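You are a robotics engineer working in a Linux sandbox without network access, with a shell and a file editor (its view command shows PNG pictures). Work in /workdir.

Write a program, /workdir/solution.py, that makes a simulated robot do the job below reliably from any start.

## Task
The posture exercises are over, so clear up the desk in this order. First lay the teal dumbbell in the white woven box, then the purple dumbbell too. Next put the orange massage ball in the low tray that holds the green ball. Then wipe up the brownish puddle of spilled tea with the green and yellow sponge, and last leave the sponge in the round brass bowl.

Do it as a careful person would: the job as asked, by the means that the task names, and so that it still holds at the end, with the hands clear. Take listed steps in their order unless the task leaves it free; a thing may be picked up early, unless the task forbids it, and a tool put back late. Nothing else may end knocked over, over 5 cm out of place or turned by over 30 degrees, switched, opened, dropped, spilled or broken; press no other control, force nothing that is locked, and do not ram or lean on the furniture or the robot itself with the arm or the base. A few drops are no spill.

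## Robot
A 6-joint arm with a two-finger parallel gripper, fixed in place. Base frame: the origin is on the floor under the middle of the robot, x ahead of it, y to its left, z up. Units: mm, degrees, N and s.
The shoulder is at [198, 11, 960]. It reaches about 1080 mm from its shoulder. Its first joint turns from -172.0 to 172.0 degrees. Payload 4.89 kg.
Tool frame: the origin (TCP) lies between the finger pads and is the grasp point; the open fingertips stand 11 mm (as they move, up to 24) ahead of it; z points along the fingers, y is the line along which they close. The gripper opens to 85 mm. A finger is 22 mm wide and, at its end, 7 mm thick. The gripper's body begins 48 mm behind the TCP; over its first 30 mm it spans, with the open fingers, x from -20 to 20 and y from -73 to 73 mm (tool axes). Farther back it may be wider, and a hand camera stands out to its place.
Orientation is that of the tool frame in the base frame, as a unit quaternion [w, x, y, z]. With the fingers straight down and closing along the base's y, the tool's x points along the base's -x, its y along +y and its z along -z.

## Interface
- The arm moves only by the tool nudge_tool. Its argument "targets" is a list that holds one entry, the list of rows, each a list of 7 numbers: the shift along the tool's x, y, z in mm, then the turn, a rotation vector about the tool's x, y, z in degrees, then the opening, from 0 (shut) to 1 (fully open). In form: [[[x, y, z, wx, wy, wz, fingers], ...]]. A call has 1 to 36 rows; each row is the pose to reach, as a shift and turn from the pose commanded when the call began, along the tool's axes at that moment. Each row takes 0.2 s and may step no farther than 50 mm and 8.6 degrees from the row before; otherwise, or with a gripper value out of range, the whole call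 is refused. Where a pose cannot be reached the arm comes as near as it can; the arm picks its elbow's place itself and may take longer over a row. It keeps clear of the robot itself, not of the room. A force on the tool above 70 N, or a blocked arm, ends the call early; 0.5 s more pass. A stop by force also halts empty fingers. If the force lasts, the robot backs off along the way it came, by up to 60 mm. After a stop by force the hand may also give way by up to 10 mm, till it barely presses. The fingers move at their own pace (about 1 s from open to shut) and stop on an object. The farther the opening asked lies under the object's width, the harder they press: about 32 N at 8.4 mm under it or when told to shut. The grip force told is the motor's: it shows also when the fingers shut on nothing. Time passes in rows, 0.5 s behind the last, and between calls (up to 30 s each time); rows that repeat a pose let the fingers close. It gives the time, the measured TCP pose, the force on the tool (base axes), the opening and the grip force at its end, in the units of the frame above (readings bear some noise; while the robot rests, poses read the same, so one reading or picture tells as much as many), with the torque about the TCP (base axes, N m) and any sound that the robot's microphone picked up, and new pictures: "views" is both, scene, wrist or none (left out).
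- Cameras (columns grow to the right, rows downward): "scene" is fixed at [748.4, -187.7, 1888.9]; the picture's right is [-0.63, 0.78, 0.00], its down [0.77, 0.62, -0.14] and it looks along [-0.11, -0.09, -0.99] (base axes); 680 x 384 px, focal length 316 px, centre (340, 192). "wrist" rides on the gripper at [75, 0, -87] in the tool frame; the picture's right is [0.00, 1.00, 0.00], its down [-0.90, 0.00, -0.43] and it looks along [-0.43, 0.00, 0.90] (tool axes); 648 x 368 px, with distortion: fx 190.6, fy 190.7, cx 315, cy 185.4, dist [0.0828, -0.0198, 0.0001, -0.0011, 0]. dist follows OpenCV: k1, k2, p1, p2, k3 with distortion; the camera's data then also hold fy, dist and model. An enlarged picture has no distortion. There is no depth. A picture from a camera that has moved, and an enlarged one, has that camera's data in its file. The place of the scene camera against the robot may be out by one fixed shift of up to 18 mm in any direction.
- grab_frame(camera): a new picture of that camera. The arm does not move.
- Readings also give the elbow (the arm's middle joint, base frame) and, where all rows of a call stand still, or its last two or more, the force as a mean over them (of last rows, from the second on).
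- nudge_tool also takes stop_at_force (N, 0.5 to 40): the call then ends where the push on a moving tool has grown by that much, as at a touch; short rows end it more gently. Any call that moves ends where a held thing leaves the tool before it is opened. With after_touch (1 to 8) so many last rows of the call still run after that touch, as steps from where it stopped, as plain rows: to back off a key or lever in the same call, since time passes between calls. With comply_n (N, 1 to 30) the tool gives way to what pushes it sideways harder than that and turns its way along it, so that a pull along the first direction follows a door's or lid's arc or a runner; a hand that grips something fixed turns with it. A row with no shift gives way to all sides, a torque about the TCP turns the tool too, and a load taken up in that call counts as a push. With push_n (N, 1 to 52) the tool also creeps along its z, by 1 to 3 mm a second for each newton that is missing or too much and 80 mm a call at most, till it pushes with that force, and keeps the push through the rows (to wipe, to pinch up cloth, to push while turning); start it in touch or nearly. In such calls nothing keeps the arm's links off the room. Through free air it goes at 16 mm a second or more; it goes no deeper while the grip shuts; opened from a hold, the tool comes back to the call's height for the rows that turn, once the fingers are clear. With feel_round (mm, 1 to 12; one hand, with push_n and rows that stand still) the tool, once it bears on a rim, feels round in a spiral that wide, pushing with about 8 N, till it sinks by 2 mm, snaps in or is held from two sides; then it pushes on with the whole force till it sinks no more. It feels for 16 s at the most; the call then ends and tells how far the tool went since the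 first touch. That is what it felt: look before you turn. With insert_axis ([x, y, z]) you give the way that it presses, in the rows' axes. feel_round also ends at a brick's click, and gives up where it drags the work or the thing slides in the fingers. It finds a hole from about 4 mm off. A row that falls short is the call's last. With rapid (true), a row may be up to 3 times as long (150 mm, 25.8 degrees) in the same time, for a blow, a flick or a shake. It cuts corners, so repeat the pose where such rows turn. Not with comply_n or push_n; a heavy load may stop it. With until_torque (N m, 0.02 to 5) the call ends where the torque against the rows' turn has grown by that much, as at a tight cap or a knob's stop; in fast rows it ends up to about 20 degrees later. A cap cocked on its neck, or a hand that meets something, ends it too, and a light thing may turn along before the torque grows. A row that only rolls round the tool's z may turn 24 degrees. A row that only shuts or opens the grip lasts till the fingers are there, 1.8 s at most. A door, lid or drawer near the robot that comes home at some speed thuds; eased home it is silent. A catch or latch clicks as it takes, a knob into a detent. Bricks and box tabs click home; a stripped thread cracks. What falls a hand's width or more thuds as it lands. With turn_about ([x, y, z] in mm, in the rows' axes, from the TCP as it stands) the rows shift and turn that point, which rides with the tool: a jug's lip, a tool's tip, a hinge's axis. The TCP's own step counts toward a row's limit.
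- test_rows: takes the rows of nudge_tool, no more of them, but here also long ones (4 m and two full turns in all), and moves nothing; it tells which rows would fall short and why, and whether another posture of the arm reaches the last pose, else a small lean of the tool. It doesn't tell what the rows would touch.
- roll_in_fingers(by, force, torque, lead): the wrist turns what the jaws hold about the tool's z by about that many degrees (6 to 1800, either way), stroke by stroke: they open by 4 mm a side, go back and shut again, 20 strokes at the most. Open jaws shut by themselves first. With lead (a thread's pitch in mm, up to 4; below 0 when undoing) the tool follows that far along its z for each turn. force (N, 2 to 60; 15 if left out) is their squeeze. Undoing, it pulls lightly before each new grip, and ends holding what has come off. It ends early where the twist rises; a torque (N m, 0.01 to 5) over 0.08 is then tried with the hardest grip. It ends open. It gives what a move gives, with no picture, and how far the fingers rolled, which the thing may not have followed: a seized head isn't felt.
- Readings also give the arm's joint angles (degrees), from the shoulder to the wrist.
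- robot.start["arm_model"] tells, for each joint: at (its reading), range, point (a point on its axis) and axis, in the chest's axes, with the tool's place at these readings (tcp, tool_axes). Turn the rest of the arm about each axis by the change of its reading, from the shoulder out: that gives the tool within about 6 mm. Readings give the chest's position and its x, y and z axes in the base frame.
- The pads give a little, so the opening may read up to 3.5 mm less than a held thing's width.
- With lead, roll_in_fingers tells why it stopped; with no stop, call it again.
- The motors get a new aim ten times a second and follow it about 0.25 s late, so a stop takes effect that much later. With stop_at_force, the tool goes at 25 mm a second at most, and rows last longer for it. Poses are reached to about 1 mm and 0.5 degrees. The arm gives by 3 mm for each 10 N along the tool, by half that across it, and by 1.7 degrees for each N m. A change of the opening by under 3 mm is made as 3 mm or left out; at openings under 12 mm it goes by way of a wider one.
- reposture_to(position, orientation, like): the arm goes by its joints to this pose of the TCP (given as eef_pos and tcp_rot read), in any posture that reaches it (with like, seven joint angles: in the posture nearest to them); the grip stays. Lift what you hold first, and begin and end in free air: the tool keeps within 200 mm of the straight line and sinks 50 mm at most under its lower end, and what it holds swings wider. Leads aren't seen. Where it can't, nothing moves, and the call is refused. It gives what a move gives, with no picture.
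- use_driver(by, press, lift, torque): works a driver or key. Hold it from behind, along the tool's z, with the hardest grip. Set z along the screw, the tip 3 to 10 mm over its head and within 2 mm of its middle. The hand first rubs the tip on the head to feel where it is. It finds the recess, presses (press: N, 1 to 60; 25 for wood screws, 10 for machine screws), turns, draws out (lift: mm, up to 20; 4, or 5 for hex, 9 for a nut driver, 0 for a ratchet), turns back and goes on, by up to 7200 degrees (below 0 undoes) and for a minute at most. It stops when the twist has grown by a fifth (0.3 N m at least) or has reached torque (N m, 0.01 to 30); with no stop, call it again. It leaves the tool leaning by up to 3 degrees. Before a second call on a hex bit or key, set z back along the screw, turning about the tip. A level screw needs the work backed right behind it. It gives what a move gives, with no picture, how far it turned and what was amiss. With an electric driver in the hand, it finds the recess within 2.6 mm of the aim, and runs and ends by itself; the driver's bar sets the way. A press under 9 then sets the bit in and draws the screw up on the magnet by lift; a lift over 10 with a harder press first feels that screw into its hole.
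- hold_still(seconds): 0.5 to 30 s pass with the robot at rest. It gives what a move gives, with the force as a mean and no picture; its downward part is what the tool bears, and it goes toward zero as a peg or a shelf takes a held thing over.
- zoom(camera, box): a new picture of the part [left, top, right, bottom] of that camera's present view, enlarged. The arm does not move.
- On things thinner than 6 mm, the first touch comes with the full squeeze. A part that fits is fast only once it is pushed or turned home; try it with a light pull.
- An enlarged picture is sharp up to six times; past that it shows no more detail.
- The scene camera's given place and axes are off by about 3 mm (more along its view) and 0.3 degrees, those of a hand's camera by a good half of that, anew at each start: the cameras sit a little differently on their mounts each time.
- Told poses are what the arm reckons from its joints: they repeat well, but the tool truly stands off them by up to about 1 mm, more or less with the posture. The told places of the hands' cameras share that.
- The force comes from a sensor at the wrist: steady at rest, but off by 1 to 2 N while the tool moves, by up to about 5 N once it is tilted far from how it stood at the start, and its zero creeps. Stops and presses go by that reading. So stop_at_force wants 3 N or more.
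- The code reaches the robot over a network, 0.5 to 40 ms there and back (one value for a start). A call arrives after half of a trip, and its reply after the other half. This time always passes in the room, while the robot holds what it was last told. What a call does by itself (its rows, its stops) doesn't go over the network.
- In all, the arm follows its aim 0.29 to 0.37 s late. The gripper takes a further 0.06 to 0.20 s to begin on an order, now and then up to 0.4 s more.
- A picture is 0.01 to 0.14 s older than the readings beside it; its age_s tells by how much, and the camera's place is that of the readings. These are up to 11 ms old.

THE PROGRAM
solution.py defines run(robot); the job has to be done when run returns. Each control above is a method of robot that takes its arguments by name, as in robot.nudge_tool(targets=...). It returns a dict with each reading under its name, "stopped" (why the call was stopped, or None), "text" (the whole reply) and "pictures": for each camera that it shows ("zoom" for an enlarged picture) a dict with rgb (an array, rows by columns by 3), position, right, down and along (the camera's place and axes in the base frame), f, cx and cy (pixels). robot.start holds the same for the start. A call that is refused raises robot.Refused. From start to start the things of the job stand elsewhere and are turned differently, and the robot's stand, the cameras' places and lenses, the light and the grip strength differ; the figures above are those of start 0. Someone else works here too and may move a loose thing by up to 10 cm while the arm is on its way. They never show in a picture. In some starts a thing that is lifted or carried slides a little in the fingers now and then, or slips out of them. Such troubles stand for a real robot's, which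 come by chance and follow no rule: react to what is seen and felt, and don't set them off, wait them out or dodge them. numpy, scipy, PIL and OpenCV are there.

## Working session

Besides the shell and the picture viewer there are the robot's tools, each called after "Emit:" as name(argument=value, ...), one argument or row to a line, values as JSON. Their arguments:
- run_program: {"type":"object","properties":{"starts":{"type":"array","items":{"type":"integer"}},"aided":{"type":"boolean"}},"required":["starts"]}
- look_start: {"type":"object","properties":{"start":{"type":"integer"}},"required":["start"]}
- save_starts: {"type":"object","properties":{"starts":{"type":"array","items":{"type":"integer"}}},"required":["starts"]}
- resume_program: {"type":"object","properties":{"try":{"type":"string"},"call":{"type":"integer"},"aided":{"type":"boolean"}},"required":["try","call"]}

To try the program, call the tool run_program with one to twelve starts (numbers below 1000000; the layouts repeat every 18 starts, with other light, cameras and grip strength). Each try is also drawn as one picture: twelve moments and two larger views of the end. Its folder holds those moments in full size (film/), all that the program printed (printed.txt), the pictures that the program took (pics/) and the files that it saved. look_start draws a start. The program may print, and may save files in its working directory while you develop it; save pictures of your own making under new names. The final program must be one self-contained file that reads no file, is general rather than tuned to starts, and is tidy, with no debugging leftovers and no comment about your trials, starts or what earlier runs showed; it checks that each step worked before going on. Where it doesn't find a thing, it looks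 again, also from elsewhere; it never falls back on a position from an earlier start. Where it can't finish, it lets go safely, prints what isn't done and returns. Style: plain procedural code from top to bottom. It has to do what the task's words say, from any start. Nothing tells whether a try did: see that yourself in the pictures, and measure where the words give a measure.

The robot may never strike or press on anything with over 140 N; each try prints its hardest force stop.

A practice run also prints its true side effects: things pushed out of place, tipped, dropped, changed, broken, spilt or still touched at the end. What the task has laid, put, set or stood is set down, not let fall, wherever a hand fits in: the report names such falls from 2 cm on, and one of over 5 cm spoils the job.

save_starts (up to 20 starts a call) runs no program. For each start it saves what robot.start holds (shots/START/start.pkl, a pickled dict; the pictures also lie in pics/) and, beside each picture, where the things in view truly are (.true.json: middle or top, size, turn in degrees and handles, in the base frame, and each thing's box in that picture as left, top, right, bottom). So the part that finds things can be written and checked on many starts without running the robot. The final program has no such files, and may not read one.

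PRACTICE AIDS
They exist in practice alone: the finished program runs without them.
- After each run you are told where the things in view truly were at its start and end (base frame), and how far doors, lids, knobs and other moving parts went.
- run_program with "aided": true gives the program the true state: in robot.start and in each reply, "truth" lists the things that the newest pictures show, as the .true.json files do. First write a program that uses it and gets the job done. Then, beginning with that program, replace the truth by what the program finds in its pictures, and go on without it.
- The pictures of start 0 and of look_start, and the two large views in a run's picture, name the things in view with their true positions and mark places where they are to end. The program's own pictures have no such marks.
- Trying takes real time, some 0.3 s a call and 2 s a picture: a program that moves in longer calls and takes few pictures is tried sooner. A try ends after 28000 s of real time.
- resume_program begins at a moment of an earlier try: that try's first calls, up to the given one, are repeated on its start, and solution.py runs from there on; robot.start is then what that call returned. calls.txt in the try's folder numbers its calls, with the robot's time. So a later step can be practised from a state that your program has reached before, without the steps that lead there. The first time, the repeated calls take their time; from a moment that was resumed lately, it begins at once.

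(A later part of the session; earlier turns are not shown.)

View /workdir/dev/m0.png

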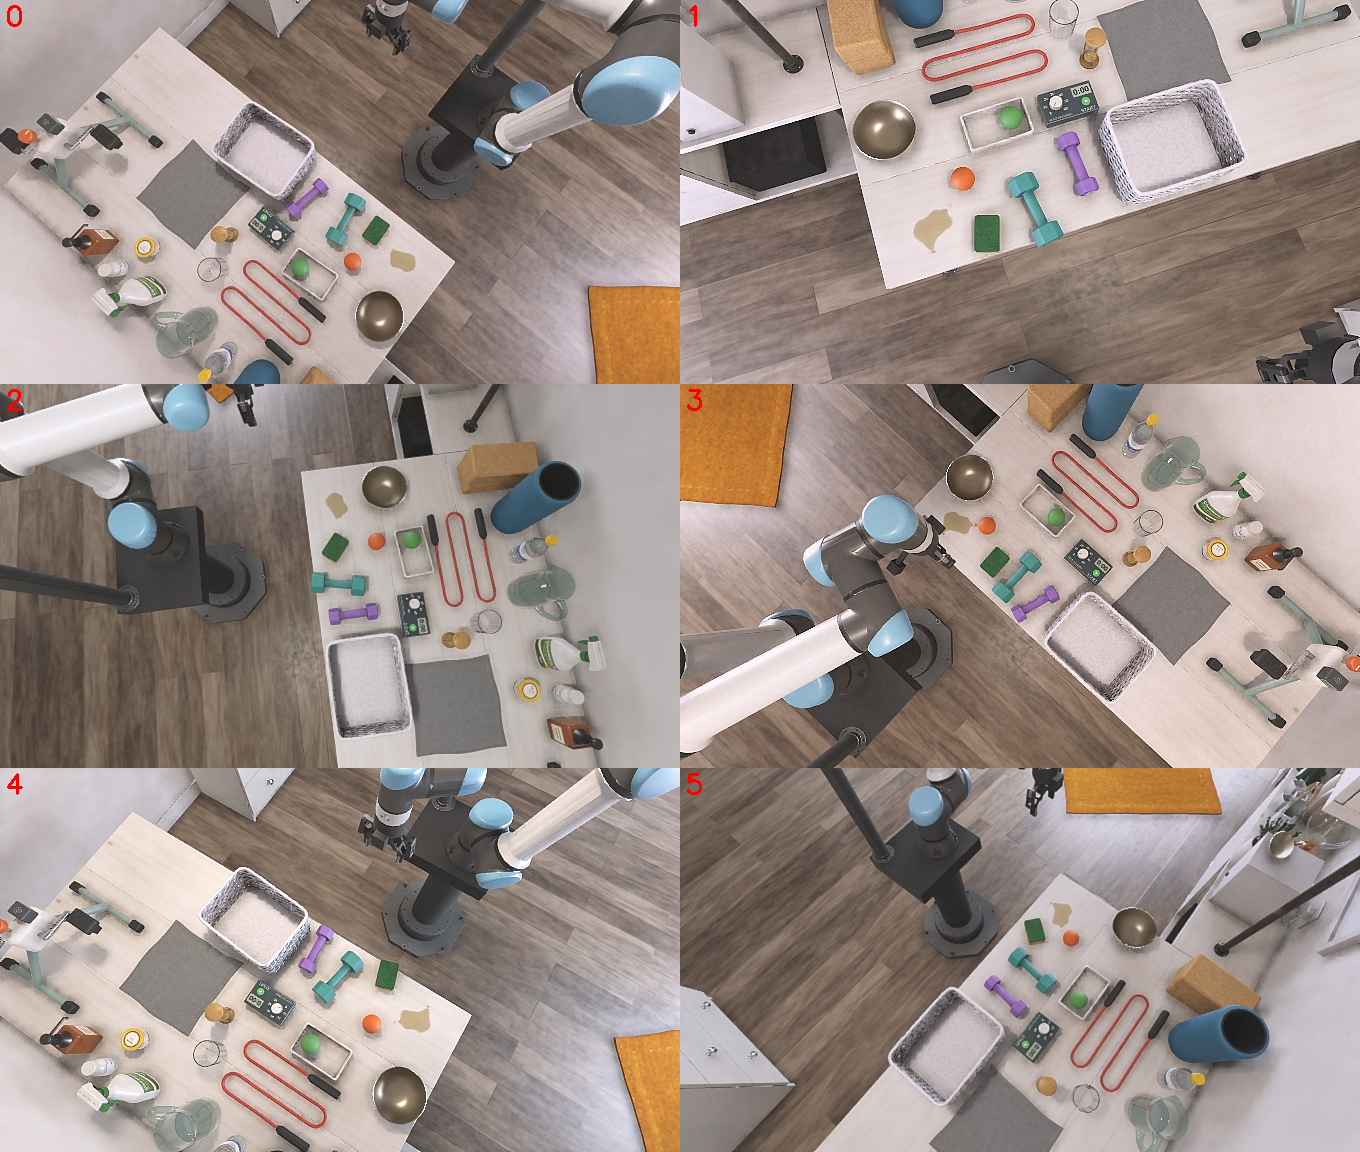

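View /workdir/dev/m1.png

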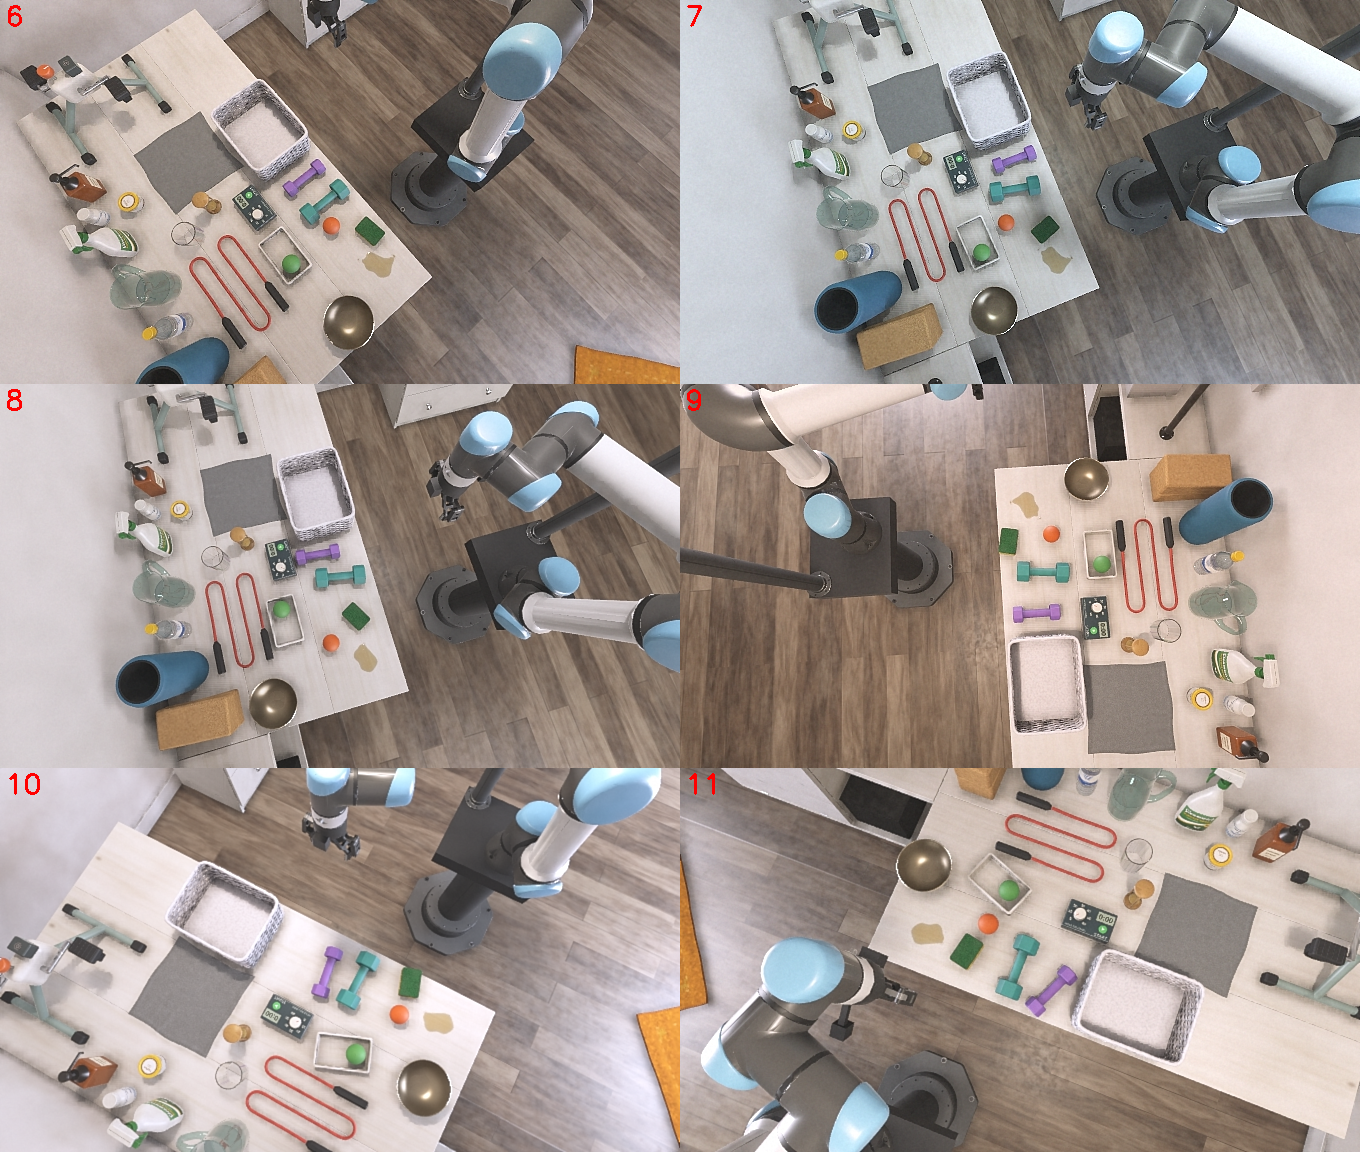

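View /workdir/dev/m2.png

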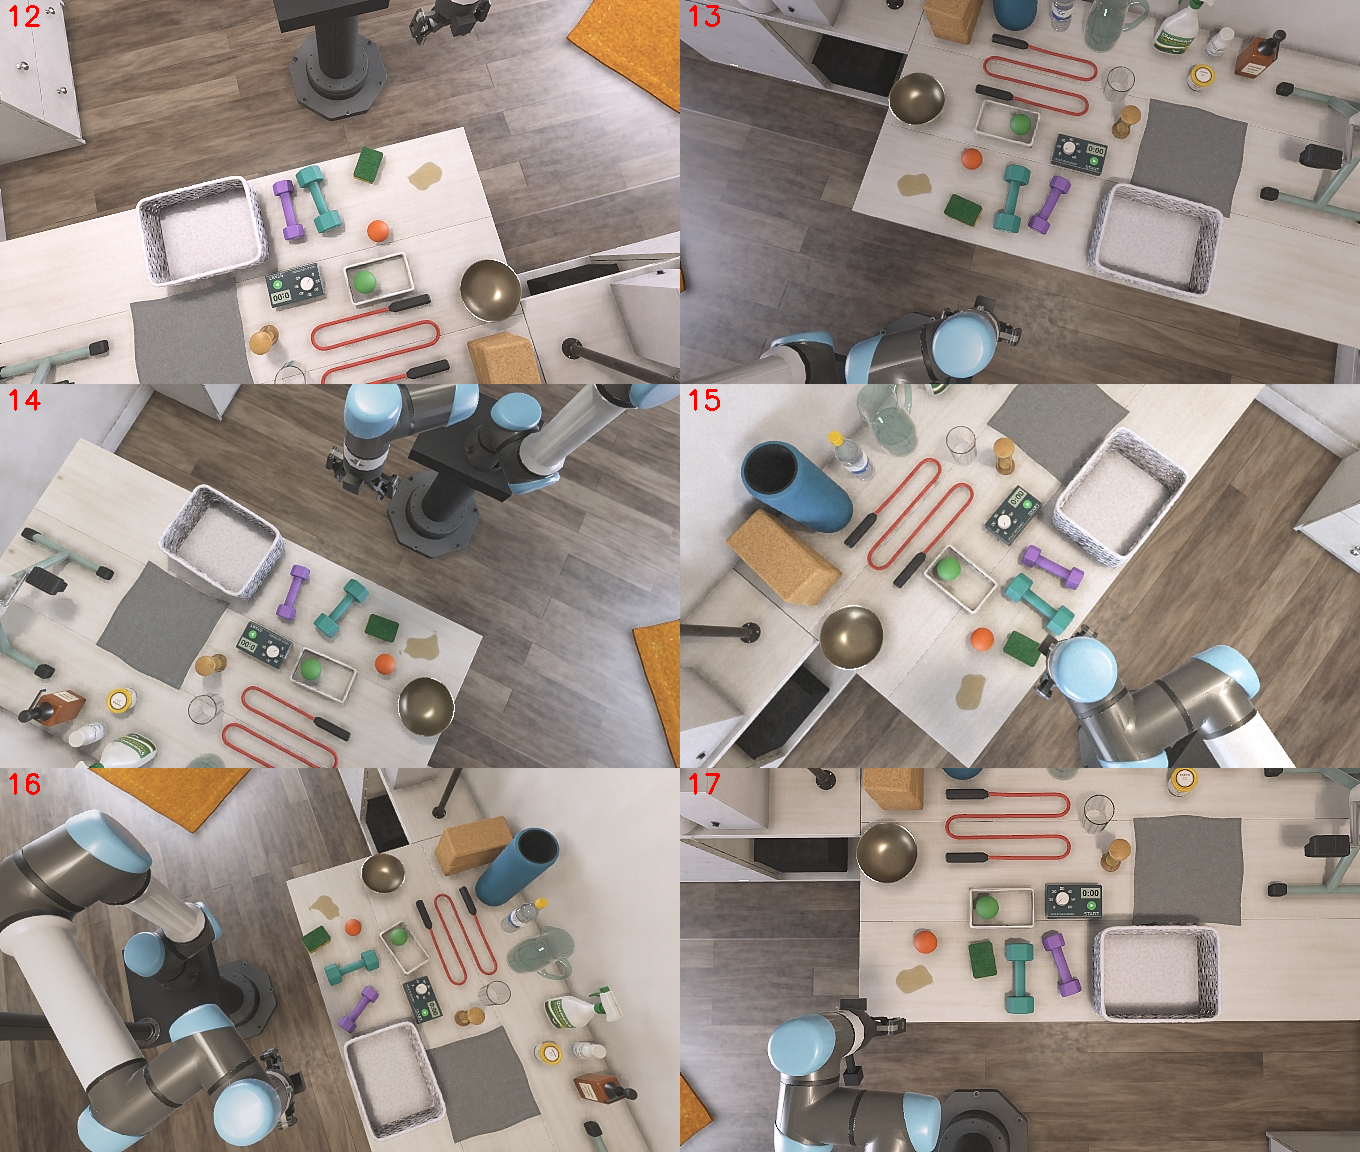

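```bash
cd /workdir; cat > dev/base.py <<'E'
import numpy as np, cv2
from scipy.spatial.transform import Rotation as Rot
def rot(r):
    w,x,y,z=r['tcp_rot']; return Rot.from_quat([x,y,z,w])
def down(yaw):
    return Rot.from_euler('z',yaw,degrees=True)*Rot.from_matrix([[-1,0,0],[0,1,0],[0,0,-1]])
class A: pass
S=A()
def init(robot):
    S.robot=robot; S.r=robot.start; S.g=1.0
def show(r,tag=''):
    print(tag,'t',r['clock'],'p',r['eef_pos'],'F',r['force'],'M',r['moment'],'gap',r['finger_gap'],r['gripper_force'],'stop',r['stopped'])
def go(p,R=None,g=None,step=40,astep=8,hold=0,**kw):
    r=S.r; p0=np.array(r['eef_pos']); R0=rot(r)
    if R is None: R=R0
    if g is not None: S.g=g
    d=R0.inv().apply(np.array(p,float)-p0); w=(R0.inv()*R).as_rotvec(degrees=True)
    n=int(max(1,np.ceil(np.linalg.norm(d)/step),np.ceil(np.linalg.norm(w)/astep)))
    n=min(n,36-hold)
    rows=[[*map(float,d*k/n),*map(float,w*k/n),S.g] for k in range(1,n+1)]
    rows+= [rows[-1]]*hold
    S.r=S.robot.nudge_tool(targets=[rows],**kw); return S.r
def proj(c,P):
    d=np.atleast_2d(P)-c['position']
    x=d@c['right']/(d@c['along']); y=d@c['down']/(d@c['along'])
    if c.get('dist') is not None:
        k1,k2,p1,p2,k3=c['dist']; r2=x*x+y*y; s=1+k1*r2+k2*r2*r2
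        x,y=x*s+2*p1*x*y+p2*(r2+2*x*x),y*s+p1*(r2+2*y*y)+2*p2*x*y
    return np.c_[c['cx']+c['f']*x,c['cy']+c.get('fy',c['f'])*y]
E
cat > solution.py <<'E'
import sys; sys.path.insert(0,'/workdir/dev')
from base import *
def run(robot):
    init(robot)
    T=robot.start['truth']; print(T)
    th={}
    for t in (T if isinstance(T,list) else T['things']):
        n=t['name']
        if n=='dumbbell': n='teal' if t['size'][0]>180 else 'purple'
        th[n]=np.array(t.get('centre',t.get('top')))
    c=robot.start['pictures']['scene']
    for n,h in (('woven box',65),('teal',60),('ball tray',45),('sponge',55)):
        u,v=proj(c,th[n])[0]
        r=robot.zoom(camera='scene',box=[int(u-h),int(v-h),int(u+h),int(v+h)])
        z=r['pictures']['zoom']; print(n,{k:(x if k!='rgb' else x.shape) for k,x in z.items()}); 
    print(r['text']); print(r.keys())
    for n,p in th.items():
        r=go([p[0]+75,p[1],980],down(0),views='wrist'); show(r,n)
        r=robot.zoom(camera='wrist',box=[165,0,465,200])
        z=r['pictures']['zoom']; print(n,{k:(x if k!='rgb' else x.shape) for k,x in z.items()}); 
    print(r['text'])
    r=robot.grab_frame(camera='scene'); print(r['text'])
E
```

```text
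(no output)
```

Emit:
run_program(
  starts=[0],
  aided=true,
)

```text
start 0: the program ran to its end; ended at 17 s after 19 calls; force stops 0; side effects: sponge was laid on the spill, not wiped over it; picture: runs/002_start0/film.png
truly, at the start (base frame, mm): dumbbell middle [673.0, -210.0, 748.0], turned 10.0 degrees; woven box middle [669.0, -585.0, 782.0], turned -86.0 degrees; dumbbell middle [702.0, -370.0, 741.0], turned -9.0 degrees; massage ball middle [776.0, -96.0, 746.0], turned 72.0 degrees; ball tray top [905.0, -188.0, 721.0], turned -85.0 degrees; sponge middle [636.0, -99.0, 731.0]; medium metal bowl middle [859.0, 85.0, 748.0], turned 33.0 degrees
truly, at the end (base frame, mm): dumbbell middle [673.0, -210.0, 748.0], turned 10.0 degrees; woven box middle [669.0, -585.0, 782.0], turned -86.0 degrees; dumbbell middle [702.0, -370.0, 741.0], turned -9.0 degrees; massage ball middle [776.0, -96.0, 746.0], turned 72.0 degrees; ball tray top [905.0, -188.0, 721.0], turned -85.0 degrees; sponge middle [636.0, -99.0, 731.0]; medium metal bowl middle [859.0, 85.0, 748.0], turned 33.0 degrees; resistance tube grip middle [998.0, -104.0, 728.0], turned -90.0 degrees; yoga block middle [1245.0, 75.0, 827.0], turned -4.0 degrees; ball tray middle [905.0, -188.0, 730.0], turned -85.0 degrees; massage ball middle [909.0, -228.0, 752.0], turned -85.0 degrees; yoga block middle [1250.0, 80.0, 752.0], turned 0.0 degrees; resistance tube grip middle [1178.0, -104.0, 728.0], turned -90.0 degrees; foam roller middle [1290.0, -90.0, 865.0], turned -90.0 degrees; resistance tube middle [1088.0, -243.0, 721.0]
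truly, parts that move: timer dial turns from 0 (shut) to 270 (open) degrees: 0 at the start, 0 to 0 on the way, 0 at the end; start key slides from 0 (shut) to 2 (open) mm: -0 at the start, -0 to -0 on the way, -0 at the end
e-04,  1.e+00, -3.e-04]), 'down': array([9.032e-01, 3.000e-04, 4.291e-01]), 'along': array([ 4.291e-01, -1.000e-04, -9.032e-01]), 'f': 373.0, 'cx': 323.3, 'cy': 343.5, 'age_s': 0.047, 'rgb': (372, 648, 3)}
woven box t 6.6 p [743.1, -563.2, 979.2] F [0.2, 0.2, 0.2] M [-0.03, 0.04, 0.0] gap 85.2 0.1 stop None
woven box {'position': array([ 667.5, -562.3, 1066.7]), 'right': array([ 7.0e-04,  1.0e+00, -1.3e-03]), 'down': array([ 0.9013, -0.    ,  0.433 ]), 'along': array([ 0.433 , -0.0015, -0.9014]), 'f': 373.0, 'cx': 323.3, 'cy': 343.5, 'age_s': 0.026, 'rgb': (372, 648, 3)}
purple t 8.5 p [776.9, -369.2, 980.2] F [0.3, 0.1, 0.1] M [0.01, 0.02, 0.0] gap 85.2 0.1 stop None
purple {'position': array([ 701.4, -368.5, 1067.8]), 'right': array([-3.0e-04,  1.0e+00, -1.7e-03]), 'down': array([0.9026, 0.001 , 0.4306]), 'along': array([ 0.4306, -0.0015, -0.9026]), 'f': 373.0, 'cx': 323.3, 'cy': 343.5, 'age_s': 0.033, 'rgb': (372, 648, 3)}
massage ball t 10.8 p [850.8, -96.0, 982.6] F [-0.2, -0.1, -0.1] M [0.03, -0.04, 0.01] gap 85.2 0.1 stop None
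massage ball {'position': array([ 775.5,  -96.5, 1069.9]), 'right': array([5.00e-04, 1.00e+00, 1.02e-02]), 'down': array([ 0.9025, -0.0048,  0.4306]), 'along': array([ 0.4306,  0.009 , -0.9025]), 'f': 373.0, 'cx': 323.3, 'cy': 343.5, 'age_s': 0.024, 'rgb': (372, 648, 3)}
ball tray t 12.3 p [930.7, -153.4, 980.5] F [0.0, 0.0, 0.2] M [0.0, -0.01, 0.0] gap 85.2 0.0 stop None
ball tray {'position': array([ 854.9, -152.9, 1067.3]), 'right': array([0.0012, 1.    , 0.0027]), 'down': array([ 0.8998, -0.0022,  0.4362]), 'along': array([ 0.4362,  0.002 , -0.8998]), 'f': 373.0, 'cx': 323.3, 'cy': 343.5, 'age_s': 0.029, 'rgb': (372, 648, 3)}
sponge t 14.4 p [711.1, -99.3, 981.1] F [-0.3, -0.2, -0.4] M [0.05, -0.02, -0.01] gap 85.2 0.0 stop None
sponge {'position': array([ 635.9,  -98.8, 1068.3]), 'right': array([ 9.e-04,  1.e+00, -7.e-04]), 'down': array([ 9.017e-01, -5.000e-04,  4.322e-01]), 'along': array([ 0.4322, -0.001 , -0.9017]), 'f': 373.0, 'cx': 323.3, 'cy': 343.5, 'age_s': 0.02, 'rgb': (372, 648, 3)}
medium metal bowl t 16.8 p [934.3, 85.5, 979.0] F [-0.1, 0.4, 0.1] M [-0.04, -0.01, 0.01] gap 85.2 0.0 stop None
medium metal bowl {'position': array([ 859.6,   85.7, 1066.4]), 'right': array([0.0015, 1.    , 0.0031]), 'down': array([ 0.9064, -0.0027,  0.4224]), 'along': array([ 0.4224,  0.0022, -0.9064]), 'f': 373.0, 'cx': 323.3, 'cy': 343.5, 'age_s': 0.035, 'rgb': (372, 648, 3)}
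1.96 times; it has an f, cx and cy of its own
taken
```

```bash
cd /workdir; ls -R runs/002_start0 | head -100; cat runs/002_start0/calls.txt | cut -c1-250; cut -c1-700 runs/002_start0/printed.txt | head -12
```

```text
runs/002_start0:
calls.txt
film
film.png
pics
printed.txt
solution.py

runs/002_start0/film:
00_0s.png
01_0s.png
02_7s.png
03_7s.png
04_7s.png
05_12s.png
06_12s.png
07_17s.png
08_17s.png
09_17s.png
10_17s.png
11_17s.png

runs/002_start0/pics:
000_scene.json
000_scene.png
000_wrist.json
000_wrist.png
001_zoom.json
001_zoom.png
002_zoom.json
002_zoom.png
003_zoom.json
003_zoom.png
004_zoom.json
004_zoom.png
005_wrist.json
005_wrist.png
006_zoom.json
006_zoom.png
007_wrist.json
007_wrist.png
009_zoom.json
009_zoom.png
010_wrist.json
010_wrist.png
011_zoom.json
011_zoom.png
012_wrist.json
012_wrist.png
013_zoom.json
013_zoom.png
014_wrist.json
014_wrist.png
016_zoom.json
016_zoom.png
017_wrist.json
017_wrist.png
018_zoom.json
018_zoom.png
019_wrist.json
019_wrist.png
020_zoom.json
020_zoom.png
021_scene.json
021_scene.png
1 0.0 s zoom
2 0.1 s zoom
3 0.1 s zoom
4 0.2 s zoom
5 3.9 s nudge_tool
6 3.9 s zoom
7 6.6 s nudge_tool
8 6.7 s zoom
9 8.5 s nudge_tool
10 8.5 s zoom
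11 10.8 s nudge_tool
12 10.8 s zoom
13 12.3 s nudge_tool
14 12.3 s zoom
15 14.4 s nudge_tool
16 14.5 s zoom
17 16.8 s nudge_tool
18 16.8 s zoom
19 16.9 s grab_frame
[{'name': 'dumbbell', 'centre': [673.0, -210.0, 748.0], 'size': [187.0, 74.0, 65.0], 'yaw': 10.0, 'tilt': 0, 'foot_top_z': [715.0, 780.0], 'handles': [[673.0, -210.0, 748.0]]}, {'name': 'woven box', 'centre': [669.0, -585.0, 782.0], 'size': [300.0, 240.0, 135.0], 'yaw': -86.0, 'tilt': 0, 'foot_top_z': [715.0, 850.0]}, {'name': 'dumbbell', 'centre': [702.0, -370.0, 741.0], 'size': [168.0, 58.0, 52.0], 'yaw': -9.0, 'tilt': 0, 'foot_top_z': [715.0, 767.0], 'handles': [[702.0, -370.0, 741.0]]}, {'name': 'massage ball', 'centre': [776.0, -96.0, 746.0], 'size': [63.0, 63.0, 63.0], 'yaw': 72.0, 'tilt': 0, 'foot_top_z': [715.0, 778.0]}, {'name': 'ball tray', 'top': [905.0, -188.0, 721.0], 'size': [1
woven box {'position': array([ 748.4, -187.7, 1888.9]), 'right': array([-0.6296,  0.7769,  0.    ]), 'down': array([ 0.7691,  0.6233, -0.1411]), 'along': array([-0.1096, -0.0888, -0.99  ]), 'f': 935.0, 'cx': 552.7, 'cy': 319.0, 'age_s': 0.025, 'rgb': (384, 680, 3)}
teal {'position': array([ 748.4, -187.7, 1888.9]), 'right': array([-0.6296,  0.7769,  0.    ]), 'down': array([ 0.7691,  0.6233, -0.1411]), 'along': array([-0.1096, -0.0888, -0.99  ]), 'f': 1012.9, 'cx': 314.4, 'cy': 115.2, 'age_s': 0.022, 'rgb': (384, 680, 3)}
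ball tray {'position': array([ 748.4, -187.7, 1888.9]), 'right': array([-0.6296,  0.7769,  0.    ]), 'down': array([ 0.7691,  0.6233, -0.1411]), 'along': array([-0.1096, -0.0888, -0.99  ]), 'f': 1350.6, 'cx': 459.5, 'cy': -145.1, 'age_s': 0.039, 'rgb': (384, 680, 3)}
sponge {'position': array([ 748.4, -187.7, 1888.9]), 'right': array([-0.6296,  0.7769,  0.    ]), 'down': array([ 0.7691,  0.6233, -0.1411]), 'along': array([-0.1096, -0.0888, -0.99  ]), 'f': 1105.0, 'cx': 207.3, 'cy': 66.3, 'age_s': 0.022, 'rgb': (384, 680, 3)}
3.49 times; it has an f, cx and cy of its own
dict_keys(['stopped', 'text', '3.49 times; it has an f, cx and cy of its own', 'truth', 'pictures'])
teal t 3.9 p [748.0, -208.9, 979.4] F [-0.3, -0.7, -0.1] M [0.11, -0.05, 0.01] gap 85.2 0.0 stop None
teal {'position': array([ 672.7, -208.4, 1067. ]), 'right': array([-1.e-04,  1.e+00, -3.e-04]), 'down': array([9.032e-01, 3.000e-04, 4.291e-01]), 'along': array([ 4.291e-01, -1.000e-04, -9.032e-01]), 'f': 373.0, 'cx': 323.3, 'cy': 343.5, 'age_s': 0.047, 'rgb': (372, 648, 3)}
woven box t 6.6 p [743.1, -563.2, 979.2] F [0.2, 0.2, 0.2] M [-0.03, 0.04, 0.0] gap 85.2 0.1 stop None
woven box {'position': array([ 667.5, -562.3, 1066.7]), 'right': array([ 7.0e-04,  1.0e+00, -1.3e-03]), 'down': array([ 0.9013, -0.    ,  0.433 ]), 'along': array([ 0.433 , -0.0015, -0.9014]), 'f': 373.0, 'cx': 323.3, 'cy': 343.5, 'age_s': 0.026, 'rgb': (372, 648, 3)}
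purple t 8.5 p [776.9, -369.2, 980.2] F [0.3, 0.1, 0.1] M [0.01, 0.02, 0.0] gap 85.2 0.1 stop None
```

View /workdir/runs/002_start0/film.png

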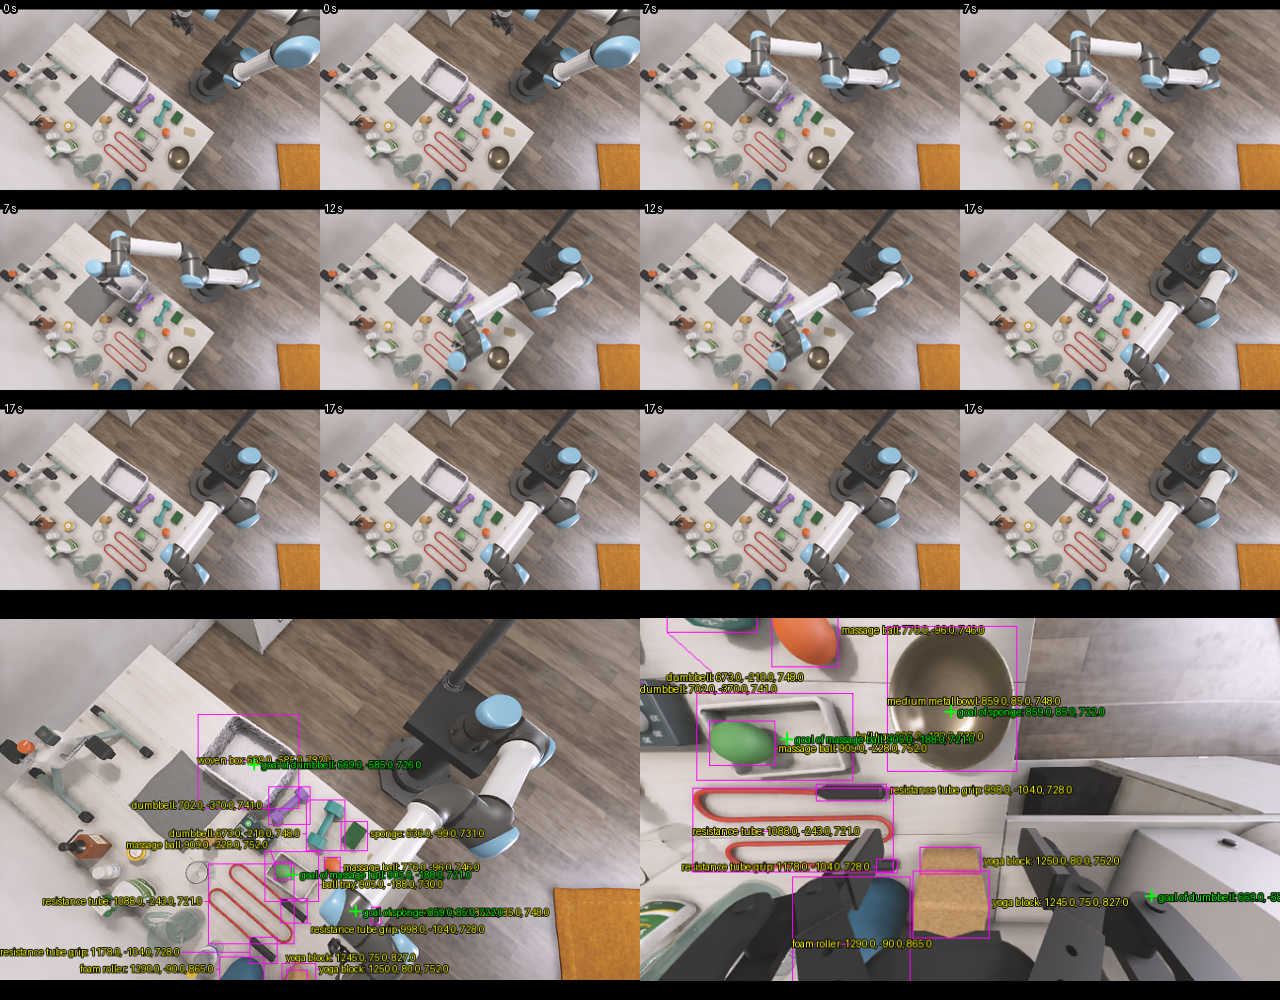

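```bash
cd /workdir; cat > dev/tile.py <<'E'
import sys,cv2,numpy as np,glob
# tile.py out cols scale files...
out,cols,sc=sys.argv[1],int(sys.argv[2]),float(sys.argv[3])
ims=[]
for f in sys.argv[4:]:
    im=cv2.imread(f); im=cv2.resize(im,None,fx=sc,fy=sc,interpolation=cv2.INTER_AREA if sc<1 else cv2.INTER_LINEAR)
    cv2.putText(im,f.split('/')[-1][:-4],(3,14),0,0.45,(0,0,255),1); ims.append(im)
H=max(i.shape[0] for i in ims);W=max(i.shape[1] for i in ims)
ims=[cv2.copyMakeBorder(i,0,H-i.shape[0],0,W-i.shape[1],0) for i in ims]
while len(ims)%cols: ims.append(np.zeros_like(ims[0]))
cv2.imwrite(out,np.vstack([np.hstack(ims[i:i+cols]) for i in range(0,len(ims),cols)]))
E
P=runs/002_start0/pics; python3 dev/tile.py dev/t.png 2 1 $P/00[1-4]_zoom.png $P/005_wrist.png $P/006_zoom.png $P/007_wrist.png $P/009_zoom.png;python3 dev/tile.py dev/t2.png 2 1 $P/014_wrist.png $P/016_zoom.png $P/017_wrist.png $P/018_zoom.png; cat $P/016_zoom.json
```

```text
{"position": [854.9, -152.9, 1067.3], "right": [0.0012, 1.0, 0.0027], "down": [0.8998, -0.0022, 0.4362], "along": [0.4362, 0.002, -0.8998], "f": 373.0, "cx": 323.3, "cy": 343.5, "age_s": 0.029}
```

View /workdir/dev/t.png

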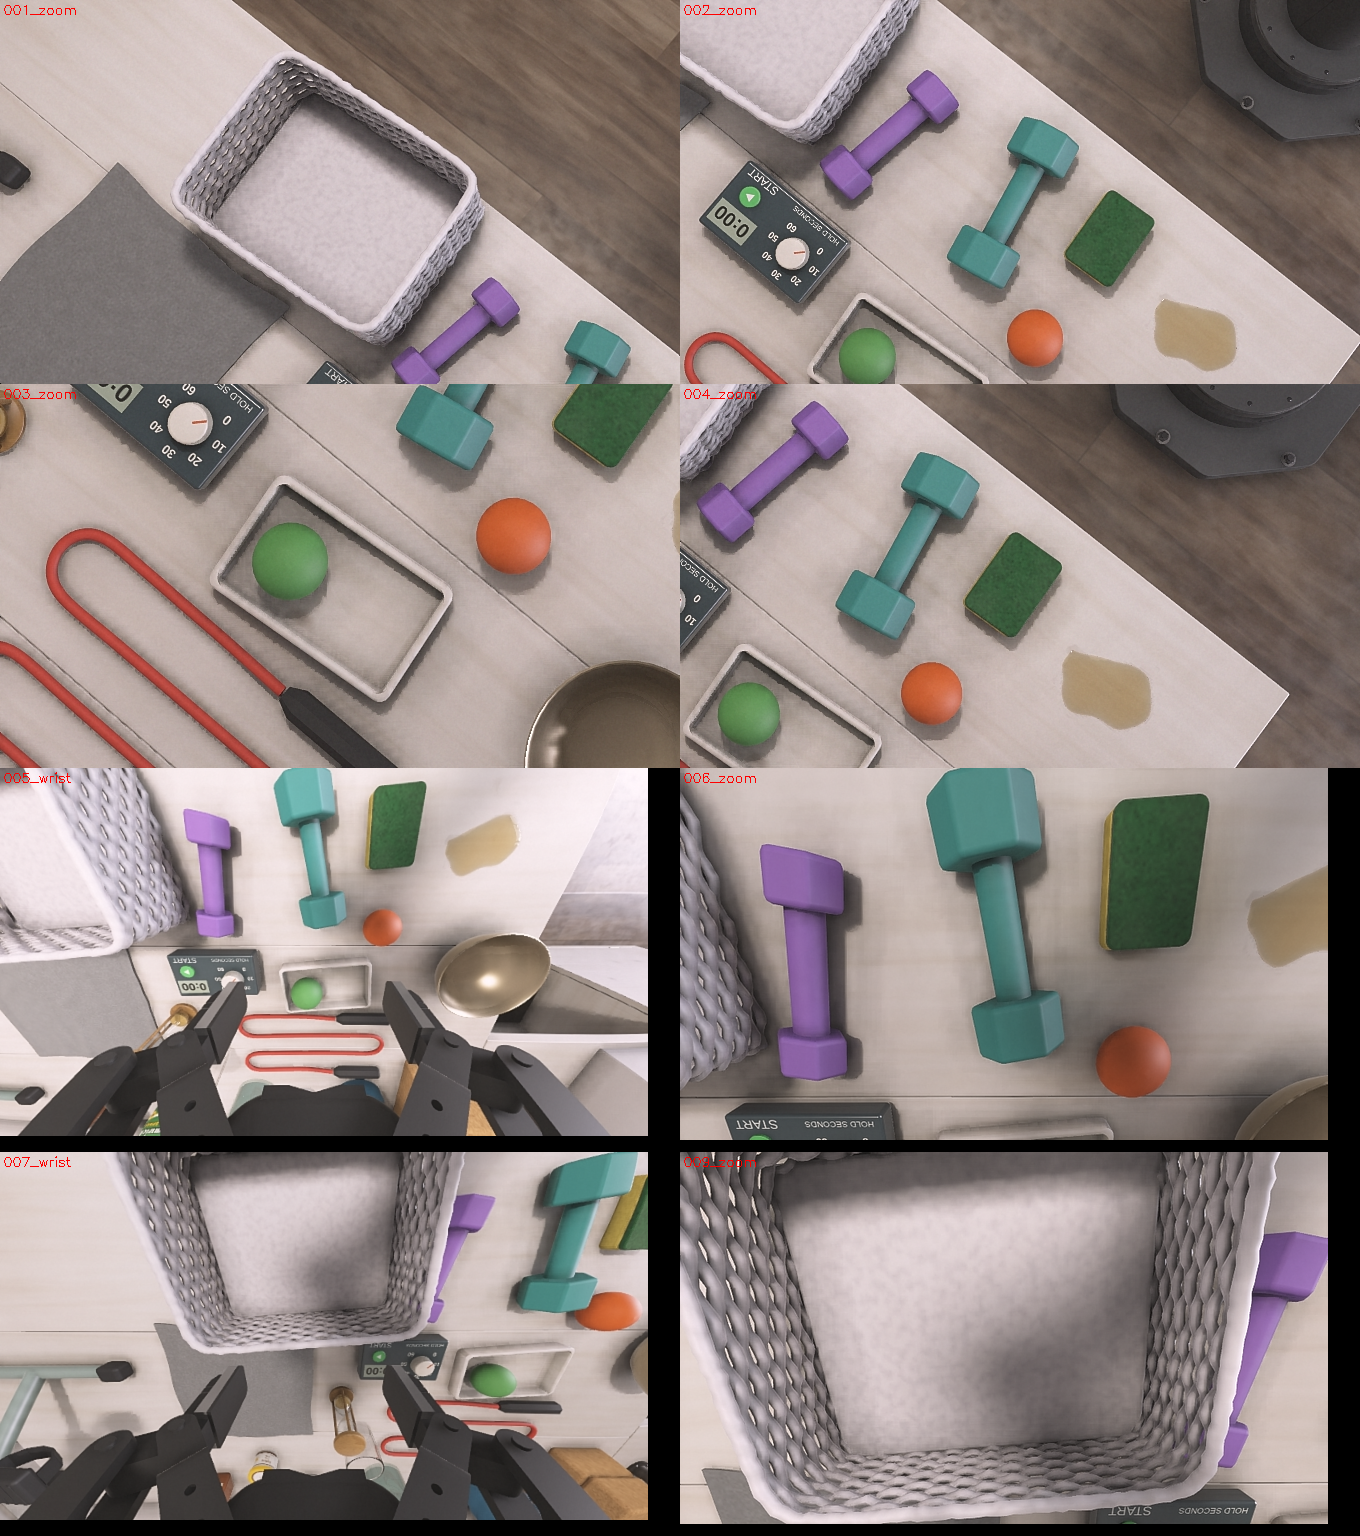

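View /workdir/dev/t2.png

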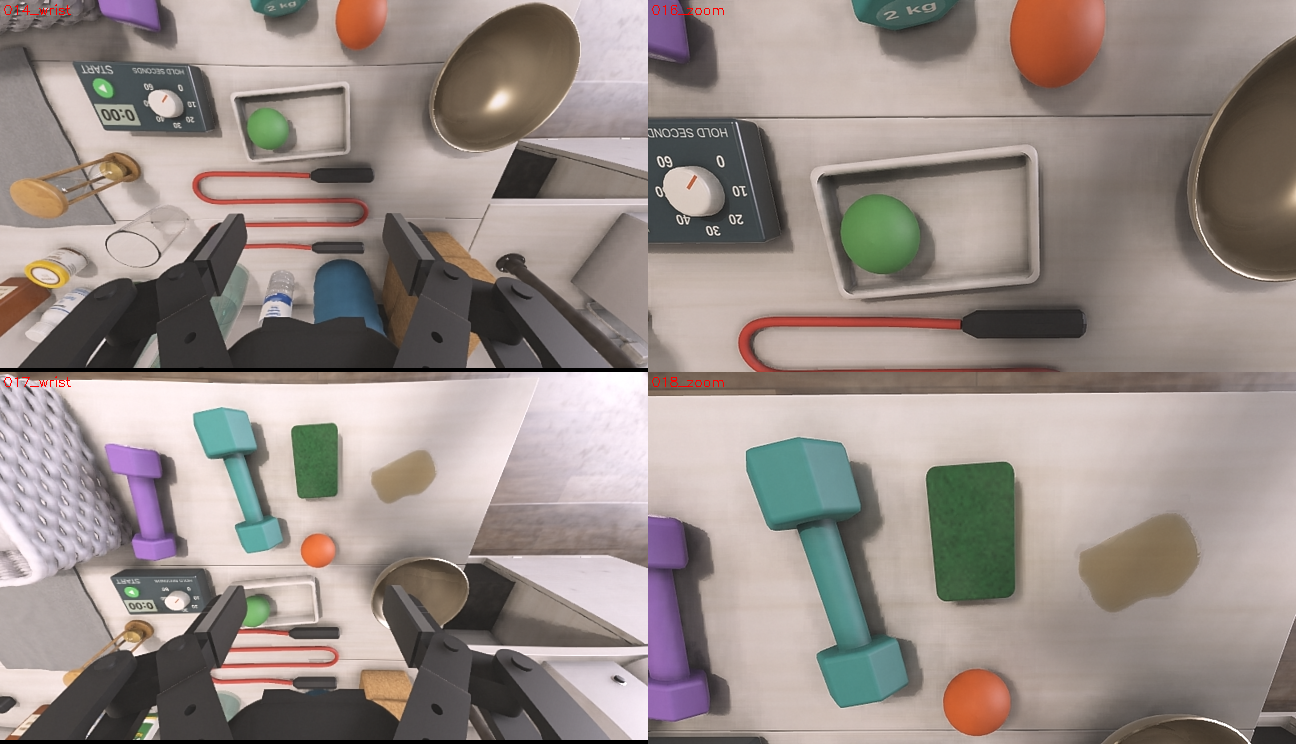

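```bash
cd /workdir; cat > solution.py <<'E'
import sys,pickle; sys.path.insert(0,'/workdir/dev')
from base import *
def run(robot):
    init(robot)
    c=robot.start['pictures']['scene']
    go([650,-300,1150],down(0))
    r=robot.test_rows(targets=[[[-400,0,100,0,0,0,1]]]); print(r)
    R=Rot.from_euler('y',-90,degrees=True)*down(0)
    r=go([930,-560,1130],R,hold=3); print(r['text']); print(list(r.keys()))
    out=[]
    def shot():
        u,v=proj(c,np.array(S.r['eef_pos'])-rot(S.r).apply([0,0,90]))[0]
        z=robot.zoom(camera='scene',box=[int(u-100),int(v-62),int(u+100),int(v+62)])['pictures']['zoom']
        out.append((dict(p=S.r['eef_pos'],q=S.r['tcp_rot'],gap=S.r['finger_gap']),z))
    for g in (1,.72,.5,.3):
        r=go(S.r['eef_pos'],R,g=g,hold=6,views='wrist'); show(r); shot()
    r=go([930,-560,1130],R*Rot.from_euler('z',90,degrees=True),g=1,hold=3); print(r['text']); shot()
    pickle.dump(out,open('grip.pkl','wb'))
E
```

```text
(no output)
```

Emit:
run_program(
  starts=[0],
  aided=true,
)

```text
start 0: the program ran to its end; ended at 16 s after 13 calls; force stops 0; side effects: sponge was laid on the spill, not wiped over it; picture: runs/003_start0/film.png
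truly, at the start (base frame, mm): dumbbell middle [673.0, -210.0, 748.0], turned 10.0 degrees; woven box middle [669.0, -585.0, 782.0], turned -86.0 degrees; dumbbell middle [702.0, -370.0, 741.0], turned -9.0 degrees; massage ball middle [776.0, -96.0, 746.0], turned 72.0 degrees; ball tray top [905.0, -188.0, 721.0], turned -85.0 degrees; sponge middle [636.0, -99.0, 731.0]; medium metal bowl middle [859.0, 85.0, 748.0], turned 33.0 degrees
truly, at the end (base frame, mm): dumbbell middle [673.0, -210.0, 748.0], turned 10.0 degrees; woven box middle [669.0, -585.0, 782.0], turned -86.0 degrees; dumbbell middle [702.0, -370.0, 741.0], turned -9.0 degrees; massage ball middle [776.0, -96.0, 746.0], turned 72.0 degrees; ball tray top [905.0, -188.0, 721.0], turned -85.0 degrees; sponge middle [636.0, -99.0, 731.0]; medium metal bowl middle [859.0, 85.0, 748.0], turned 33.0 degrees; hourglass middle [985.0, -505.0, 777.0], turned -90.0 degrees; start key middle [857.0, -445.0, 751.0], slid to -0.0 (shut 0.0, open 2.0); timer dial middle [875.0, -365.0, 759.0], turned to 0.0 degrees (shut 0.0, open 270.0); stretch timer middle [870.0, -400.0, 733.0], turned -90.0 degrees; spray bottle trigger middle [1300.0, -553.0, 940.0], turned to -0.0 degrees (shut 0.0, open 20.0); tumbler middle [1100.0, -460.0, 761.0], turned -90.0 degrees; face cloth middle [961.0, -721.0, 718.0], its own corners [[806.0, -563.0, 718.0], [803.0, -865.0, 718.0], [1107.0, -873.0, 718.0], [1109.0, -571.0, 718.0]], 100% lying open
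truly, parts that move: start key slides from 0 (shut) to 2 (open) mm: -0 at the start, -0 to -0 on the way, -0 at the end; timer dial turns from 0 (shut) to 270 (open) degrees: 0 at the start, 0 to 0 on the way, 0 at the end; spray bottle trigger turns from 0 (shut) to 20 (open) degrees: -0 at the start, -0 to -0 on the way, -0 at the end
0, -370.0, 741.0], 'size': [168.0, 58.0, 52.0], 'yaw': -9.0, 'tilt': 0, 'foot_top_z': [715.0, 767.0], 'handles': [[702.0, -370.0, 741.0]]}, {'name': 'massage ball', 'centre': [776.0, -96.0, 746.0], 'size': [63.0, 63.0, 63.0], 'yaw': 72.0, 'tilt': 0, 'foot_top_z': [715.0, 778.0]}, {'name': 'ball tray', 'top': [905.0, -188.0, 721.0], 'size': [160.0, 90.0], 'yaw': -85.0}, {'name': 'sponge', 'centre': [636.0, -99.0, 731.0], 'corners': [[682.0, -126.0, 718.0], [679.0, -67.0, 718.0], [590.0, -71.0, 732.0], [593.0, -131.0, 718.0]], 'top_z': 747.0}, {'name': 'medium metal bowl', 'centre': [859.0, 85.0, 748.0], 'size': [166.0, 162.0, 65.0], 'yaw': 33.0, 'tilt': 0, 'foot_top_z': [715.0, 780.0]}], 'pictures': {}}
clock: 6.5
eef_pos: [921.6, -552.7, 1131.5]
tcp_rot: [0.691, 0.001, 0.723, 0.001]
force: [2.3, -0.7, -0.9]
moment: [-0.05, -0.14, 0.08]
finger_gap: 85.2
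gripper_force: 0.0
joint angles: [-51.0, 82.3, 0.0, 4.0, 172.1, 39.1, -3.1]
elbow: [330.1, -322.9, 1017.1]
out of reach, approached as far as the arm can: row 12 (row 12: joint 3 at its end (1 is at the shoulder); short by 11.0 mm and 3.0 degrees)
joints allow a turn about the tool's z of: [170.0, -170.0]
chest position: [-0.2, 0.1, 960.0]
chest axes: [[1.0, 0.0, 0.0], [0.0, 1.0, 0.0], [0.0, 0.0, 1.0]]
['stopped', 'text', 'clock', 'eef_pos', 'tcp_rot', 'force', 'moment', 'finger_gap', 'gripper_force', 'joint angles', 'elbow', 'out of reach, approached as far as the arm can', "joints allow a turn about the tool's z of", 'chest position', 'chest axes', 'truth', 'pictures']
 t 8.0 p [919.3, -550.0, 1131.3] F [2.3, -0.2, -0.5] M [-0.06, -0.06, 0.0] gap 85.2 0.0 stop None
 t 10.2 p [918.6, -549.3, 1130.7] F [2.4, -0.2, -0.8] M [-0.07, -0.12, -0.01] gap 61.2 0.1 stop None
 t 12.5 p [918.1, -548.9, 1130.6] F [2.3, -1.2, -0.3] M [-0.06, -0.05, 0.15] gap 42.5 0.0 stop None
 t 14.8 p [918.1, -548.9, 1130.7] F [2.5, -1.2, -0.2] M [-0.06, -0.03, 0.15] gap 25.2 0.0 stop None
clock: 16.4
eef_pos: [918.1, -548.9, 1130.6]
tcp_rot: [0.706, 0.023, 0.707, 0.023]
force: [2.2, -0.5, -0.9]
moment: [-0.08, -0.13, 0.03]
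finger_gap: 85.2
gripper_force: 0.2
joint angles: [-51.1, 84.5, 0.0, 1.1, 175.5, 39.0, 3.7]
elbow: [330.9, -325.1, 1000.8]
out of reach, approached as far as the arm can: row 1 (row 1: joint 3 at its end (1 is at the shoulder); short by 3.0 mm and 4.0 degrees)
joints allow a turn about the tool's z of: [170.0, -170.0]
chest position: [-0.2, 0.1, 960.0]
chest axes: [[1.0, 0.0, 0.0], [0.0, 1.0, 0.0], [0.0, 0.0, 1.0]]
```

```bash
cd /workdir; sed -i 's/\[930,-560,1130\]/[900,-130,1130]/g; s/robot.test_rows.*/None/' solution.py; sed -i 's/print(r\[.text.\]);/show(r);/g' solution.py
```

```text
(no output)
```

Emit:
run_program(
  starts=[0],
)

```text
start 0: the program ran to its end; ended at 19 s after 12 calls; force stops 0; side effects: sponge was laid on the spill, not wiped over it; picture: runs/004_start0/film.png
truly, at the start (base frame, mm): dumbbell middle [673.0, -210.0, 748.0], turned 10.0 degrees; woven box middle [669.0, -585.0, 782.0], turned -86.0 degrees; dumbbell middle [702.0, -370.0, 741.0], turned -9.0 degrees; massage ball middle [776.0, -96.0, 746.0], turned 72.0 degrees; ball tray top [905.0, -188.0, 721.0], turned -85.0 degrees; sponge middle [636.0, -99.0, 731.0]; medium metal bowl middle [859.0, 85.0, 748.0], turned 33.0 degrees
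truly, at the end (base frame, mm): dumbbell middle [673.0, -210.0, 748.0], turned 10.0 degrees; woven box middle [669.0, -585.0, 782.0], turned -86.0 degrees; dumbbell middle [702.0, -370.0, 741.0], turned -9.0 degrees; ball tray top [905.0, -188.0, 721.0], turned -85.0 degrees; medium metal bowl middle [859.0, 85.0, 748.0], turned 33.0 degrees; massage ball middle [909.0, -228.0, 752.0], turned -85.0 degrees; ball tray middle [905.0, -188.0, 730.0], turned -85.0 degrees; resistance tube grip middle [998.0, -104.0, 728.0], turned -90.0 degrees; timer dial middle [875.0, -365.0, 759.0], turned to 0.0 degrees (shut 0.0, open 270.0)
truly, parts that move: timer dial turns from 0 (shut) to 270 (open) degrees: 0 at the start, 0 to 0 on the way, 0 at the end
 t 6.8 p [900.1, -130.5, 1131.9] F [2.2, -0.4, -1.2] M [-0.05, -0.18, 0.02] gap 85.2 0.1 stop None
['stopped', 'text', 'clock', 'eef_pos', 'tcp_rot', 'force', 'mean force', 'moment', 'finger_gap', 'gripper_force', 'joint angles', 'elbow', "joints allow a turn about the tool's z of", 'chest position', 'chest axes', 'pictures']
 t 8.9 p [900.0, -130.6, 1131.9] F [2.2, -0.1, -0.4] M [-0.07, -0.08, -0.02] gap 85.2 0.0 stop None
 t 11.1 p [900.0, -130.6, 1131.9] F [2.1, -0.1, -0.5] M [-0.07, -0.1, -0.01] gap 61.2 0.1 stop None
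 t 13.2 p [900.0, -130.5, 1131.9] F [2.5, -0.3, -0.9] M [-0.07, -0.14, 0.0] gap 42.5 0.0 stop None
 t 15.3 p [900.0, -130.5, 1131.9] F [2.4, -0.1, -1.1] M [-0.07, -0.16, -0.02] gap 25.2 0.0 stop None
 t 19.1 p [900.0, -130.4, 1129.8] F [1.8, -0.7, -0.4] M [-0.06, -0.08, 0.08] gap 85.2 0.0 stop None
```

```bash
cd /workdir; ls runs/004_start0; cat > dev/gr.py <<'E'
import sys,pickle,glob; sys.path.insert(0,'/workdir/dev')
from base import *
out=pickle.load(open(glob.glob('runs/004_start0/**/grip.pkl',recursive=True)[0],'rb'))
ims=[]
for i in (0,1,3,4):
    r,z=out[i]; w,x,y,zz=r['q']; R=Rot.from_quat([x,y,zz,w]); p=np.array(r['p'])
    s=2.4; Z,Y=np.meshgrid(np.arange(-200,50,1/s),np.arange(-120,120,1/s))
    L=np.stack([0*Z,Y,Z],-1) if i<4 else np.stack([Y,0*Z,Z],-1)
    uv=proj(z,p+R.apply(L.reshape(-1,3))).reshape(*Z.shape,2).astype('f4')
    im=cv2.remap(z['rgb'][:,:,::-1].copy(),uv[...,0],uv[...,1],1)
    im=(255*(im/255.)**.7).astype('u1')
    for a in range(-200,50,20):
        cv2.line(im,(int((a+200)*s),0),(int((a+200)*s),999),(0,0,255) if a==0 else (0,200,200),1); cv2.putText(im,str(a),(int((a+200)*s)+1,10),0,.35,(0,0,255))
    for a in range(-120,120,20):
        cv2.line(im,(0,int((a+120)*s)),(999,int((a+120)*s)),(0,0,255) if a==0 else (0,200,200),1); cv2.putText(im,str(a),(0,int((a+120)*s)-1),0,.35,(0,0,255))
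    ims.append(im)
cv2.imwrite('dev/t.png',np.vstack([np.hstack(ims[:2]),np.hstack(ims[2:])]))
E
python3 dev/gr.py
```

```text
calls.txt
film
film.png
grip.pkl
pics
printed.txt
solution.py
```

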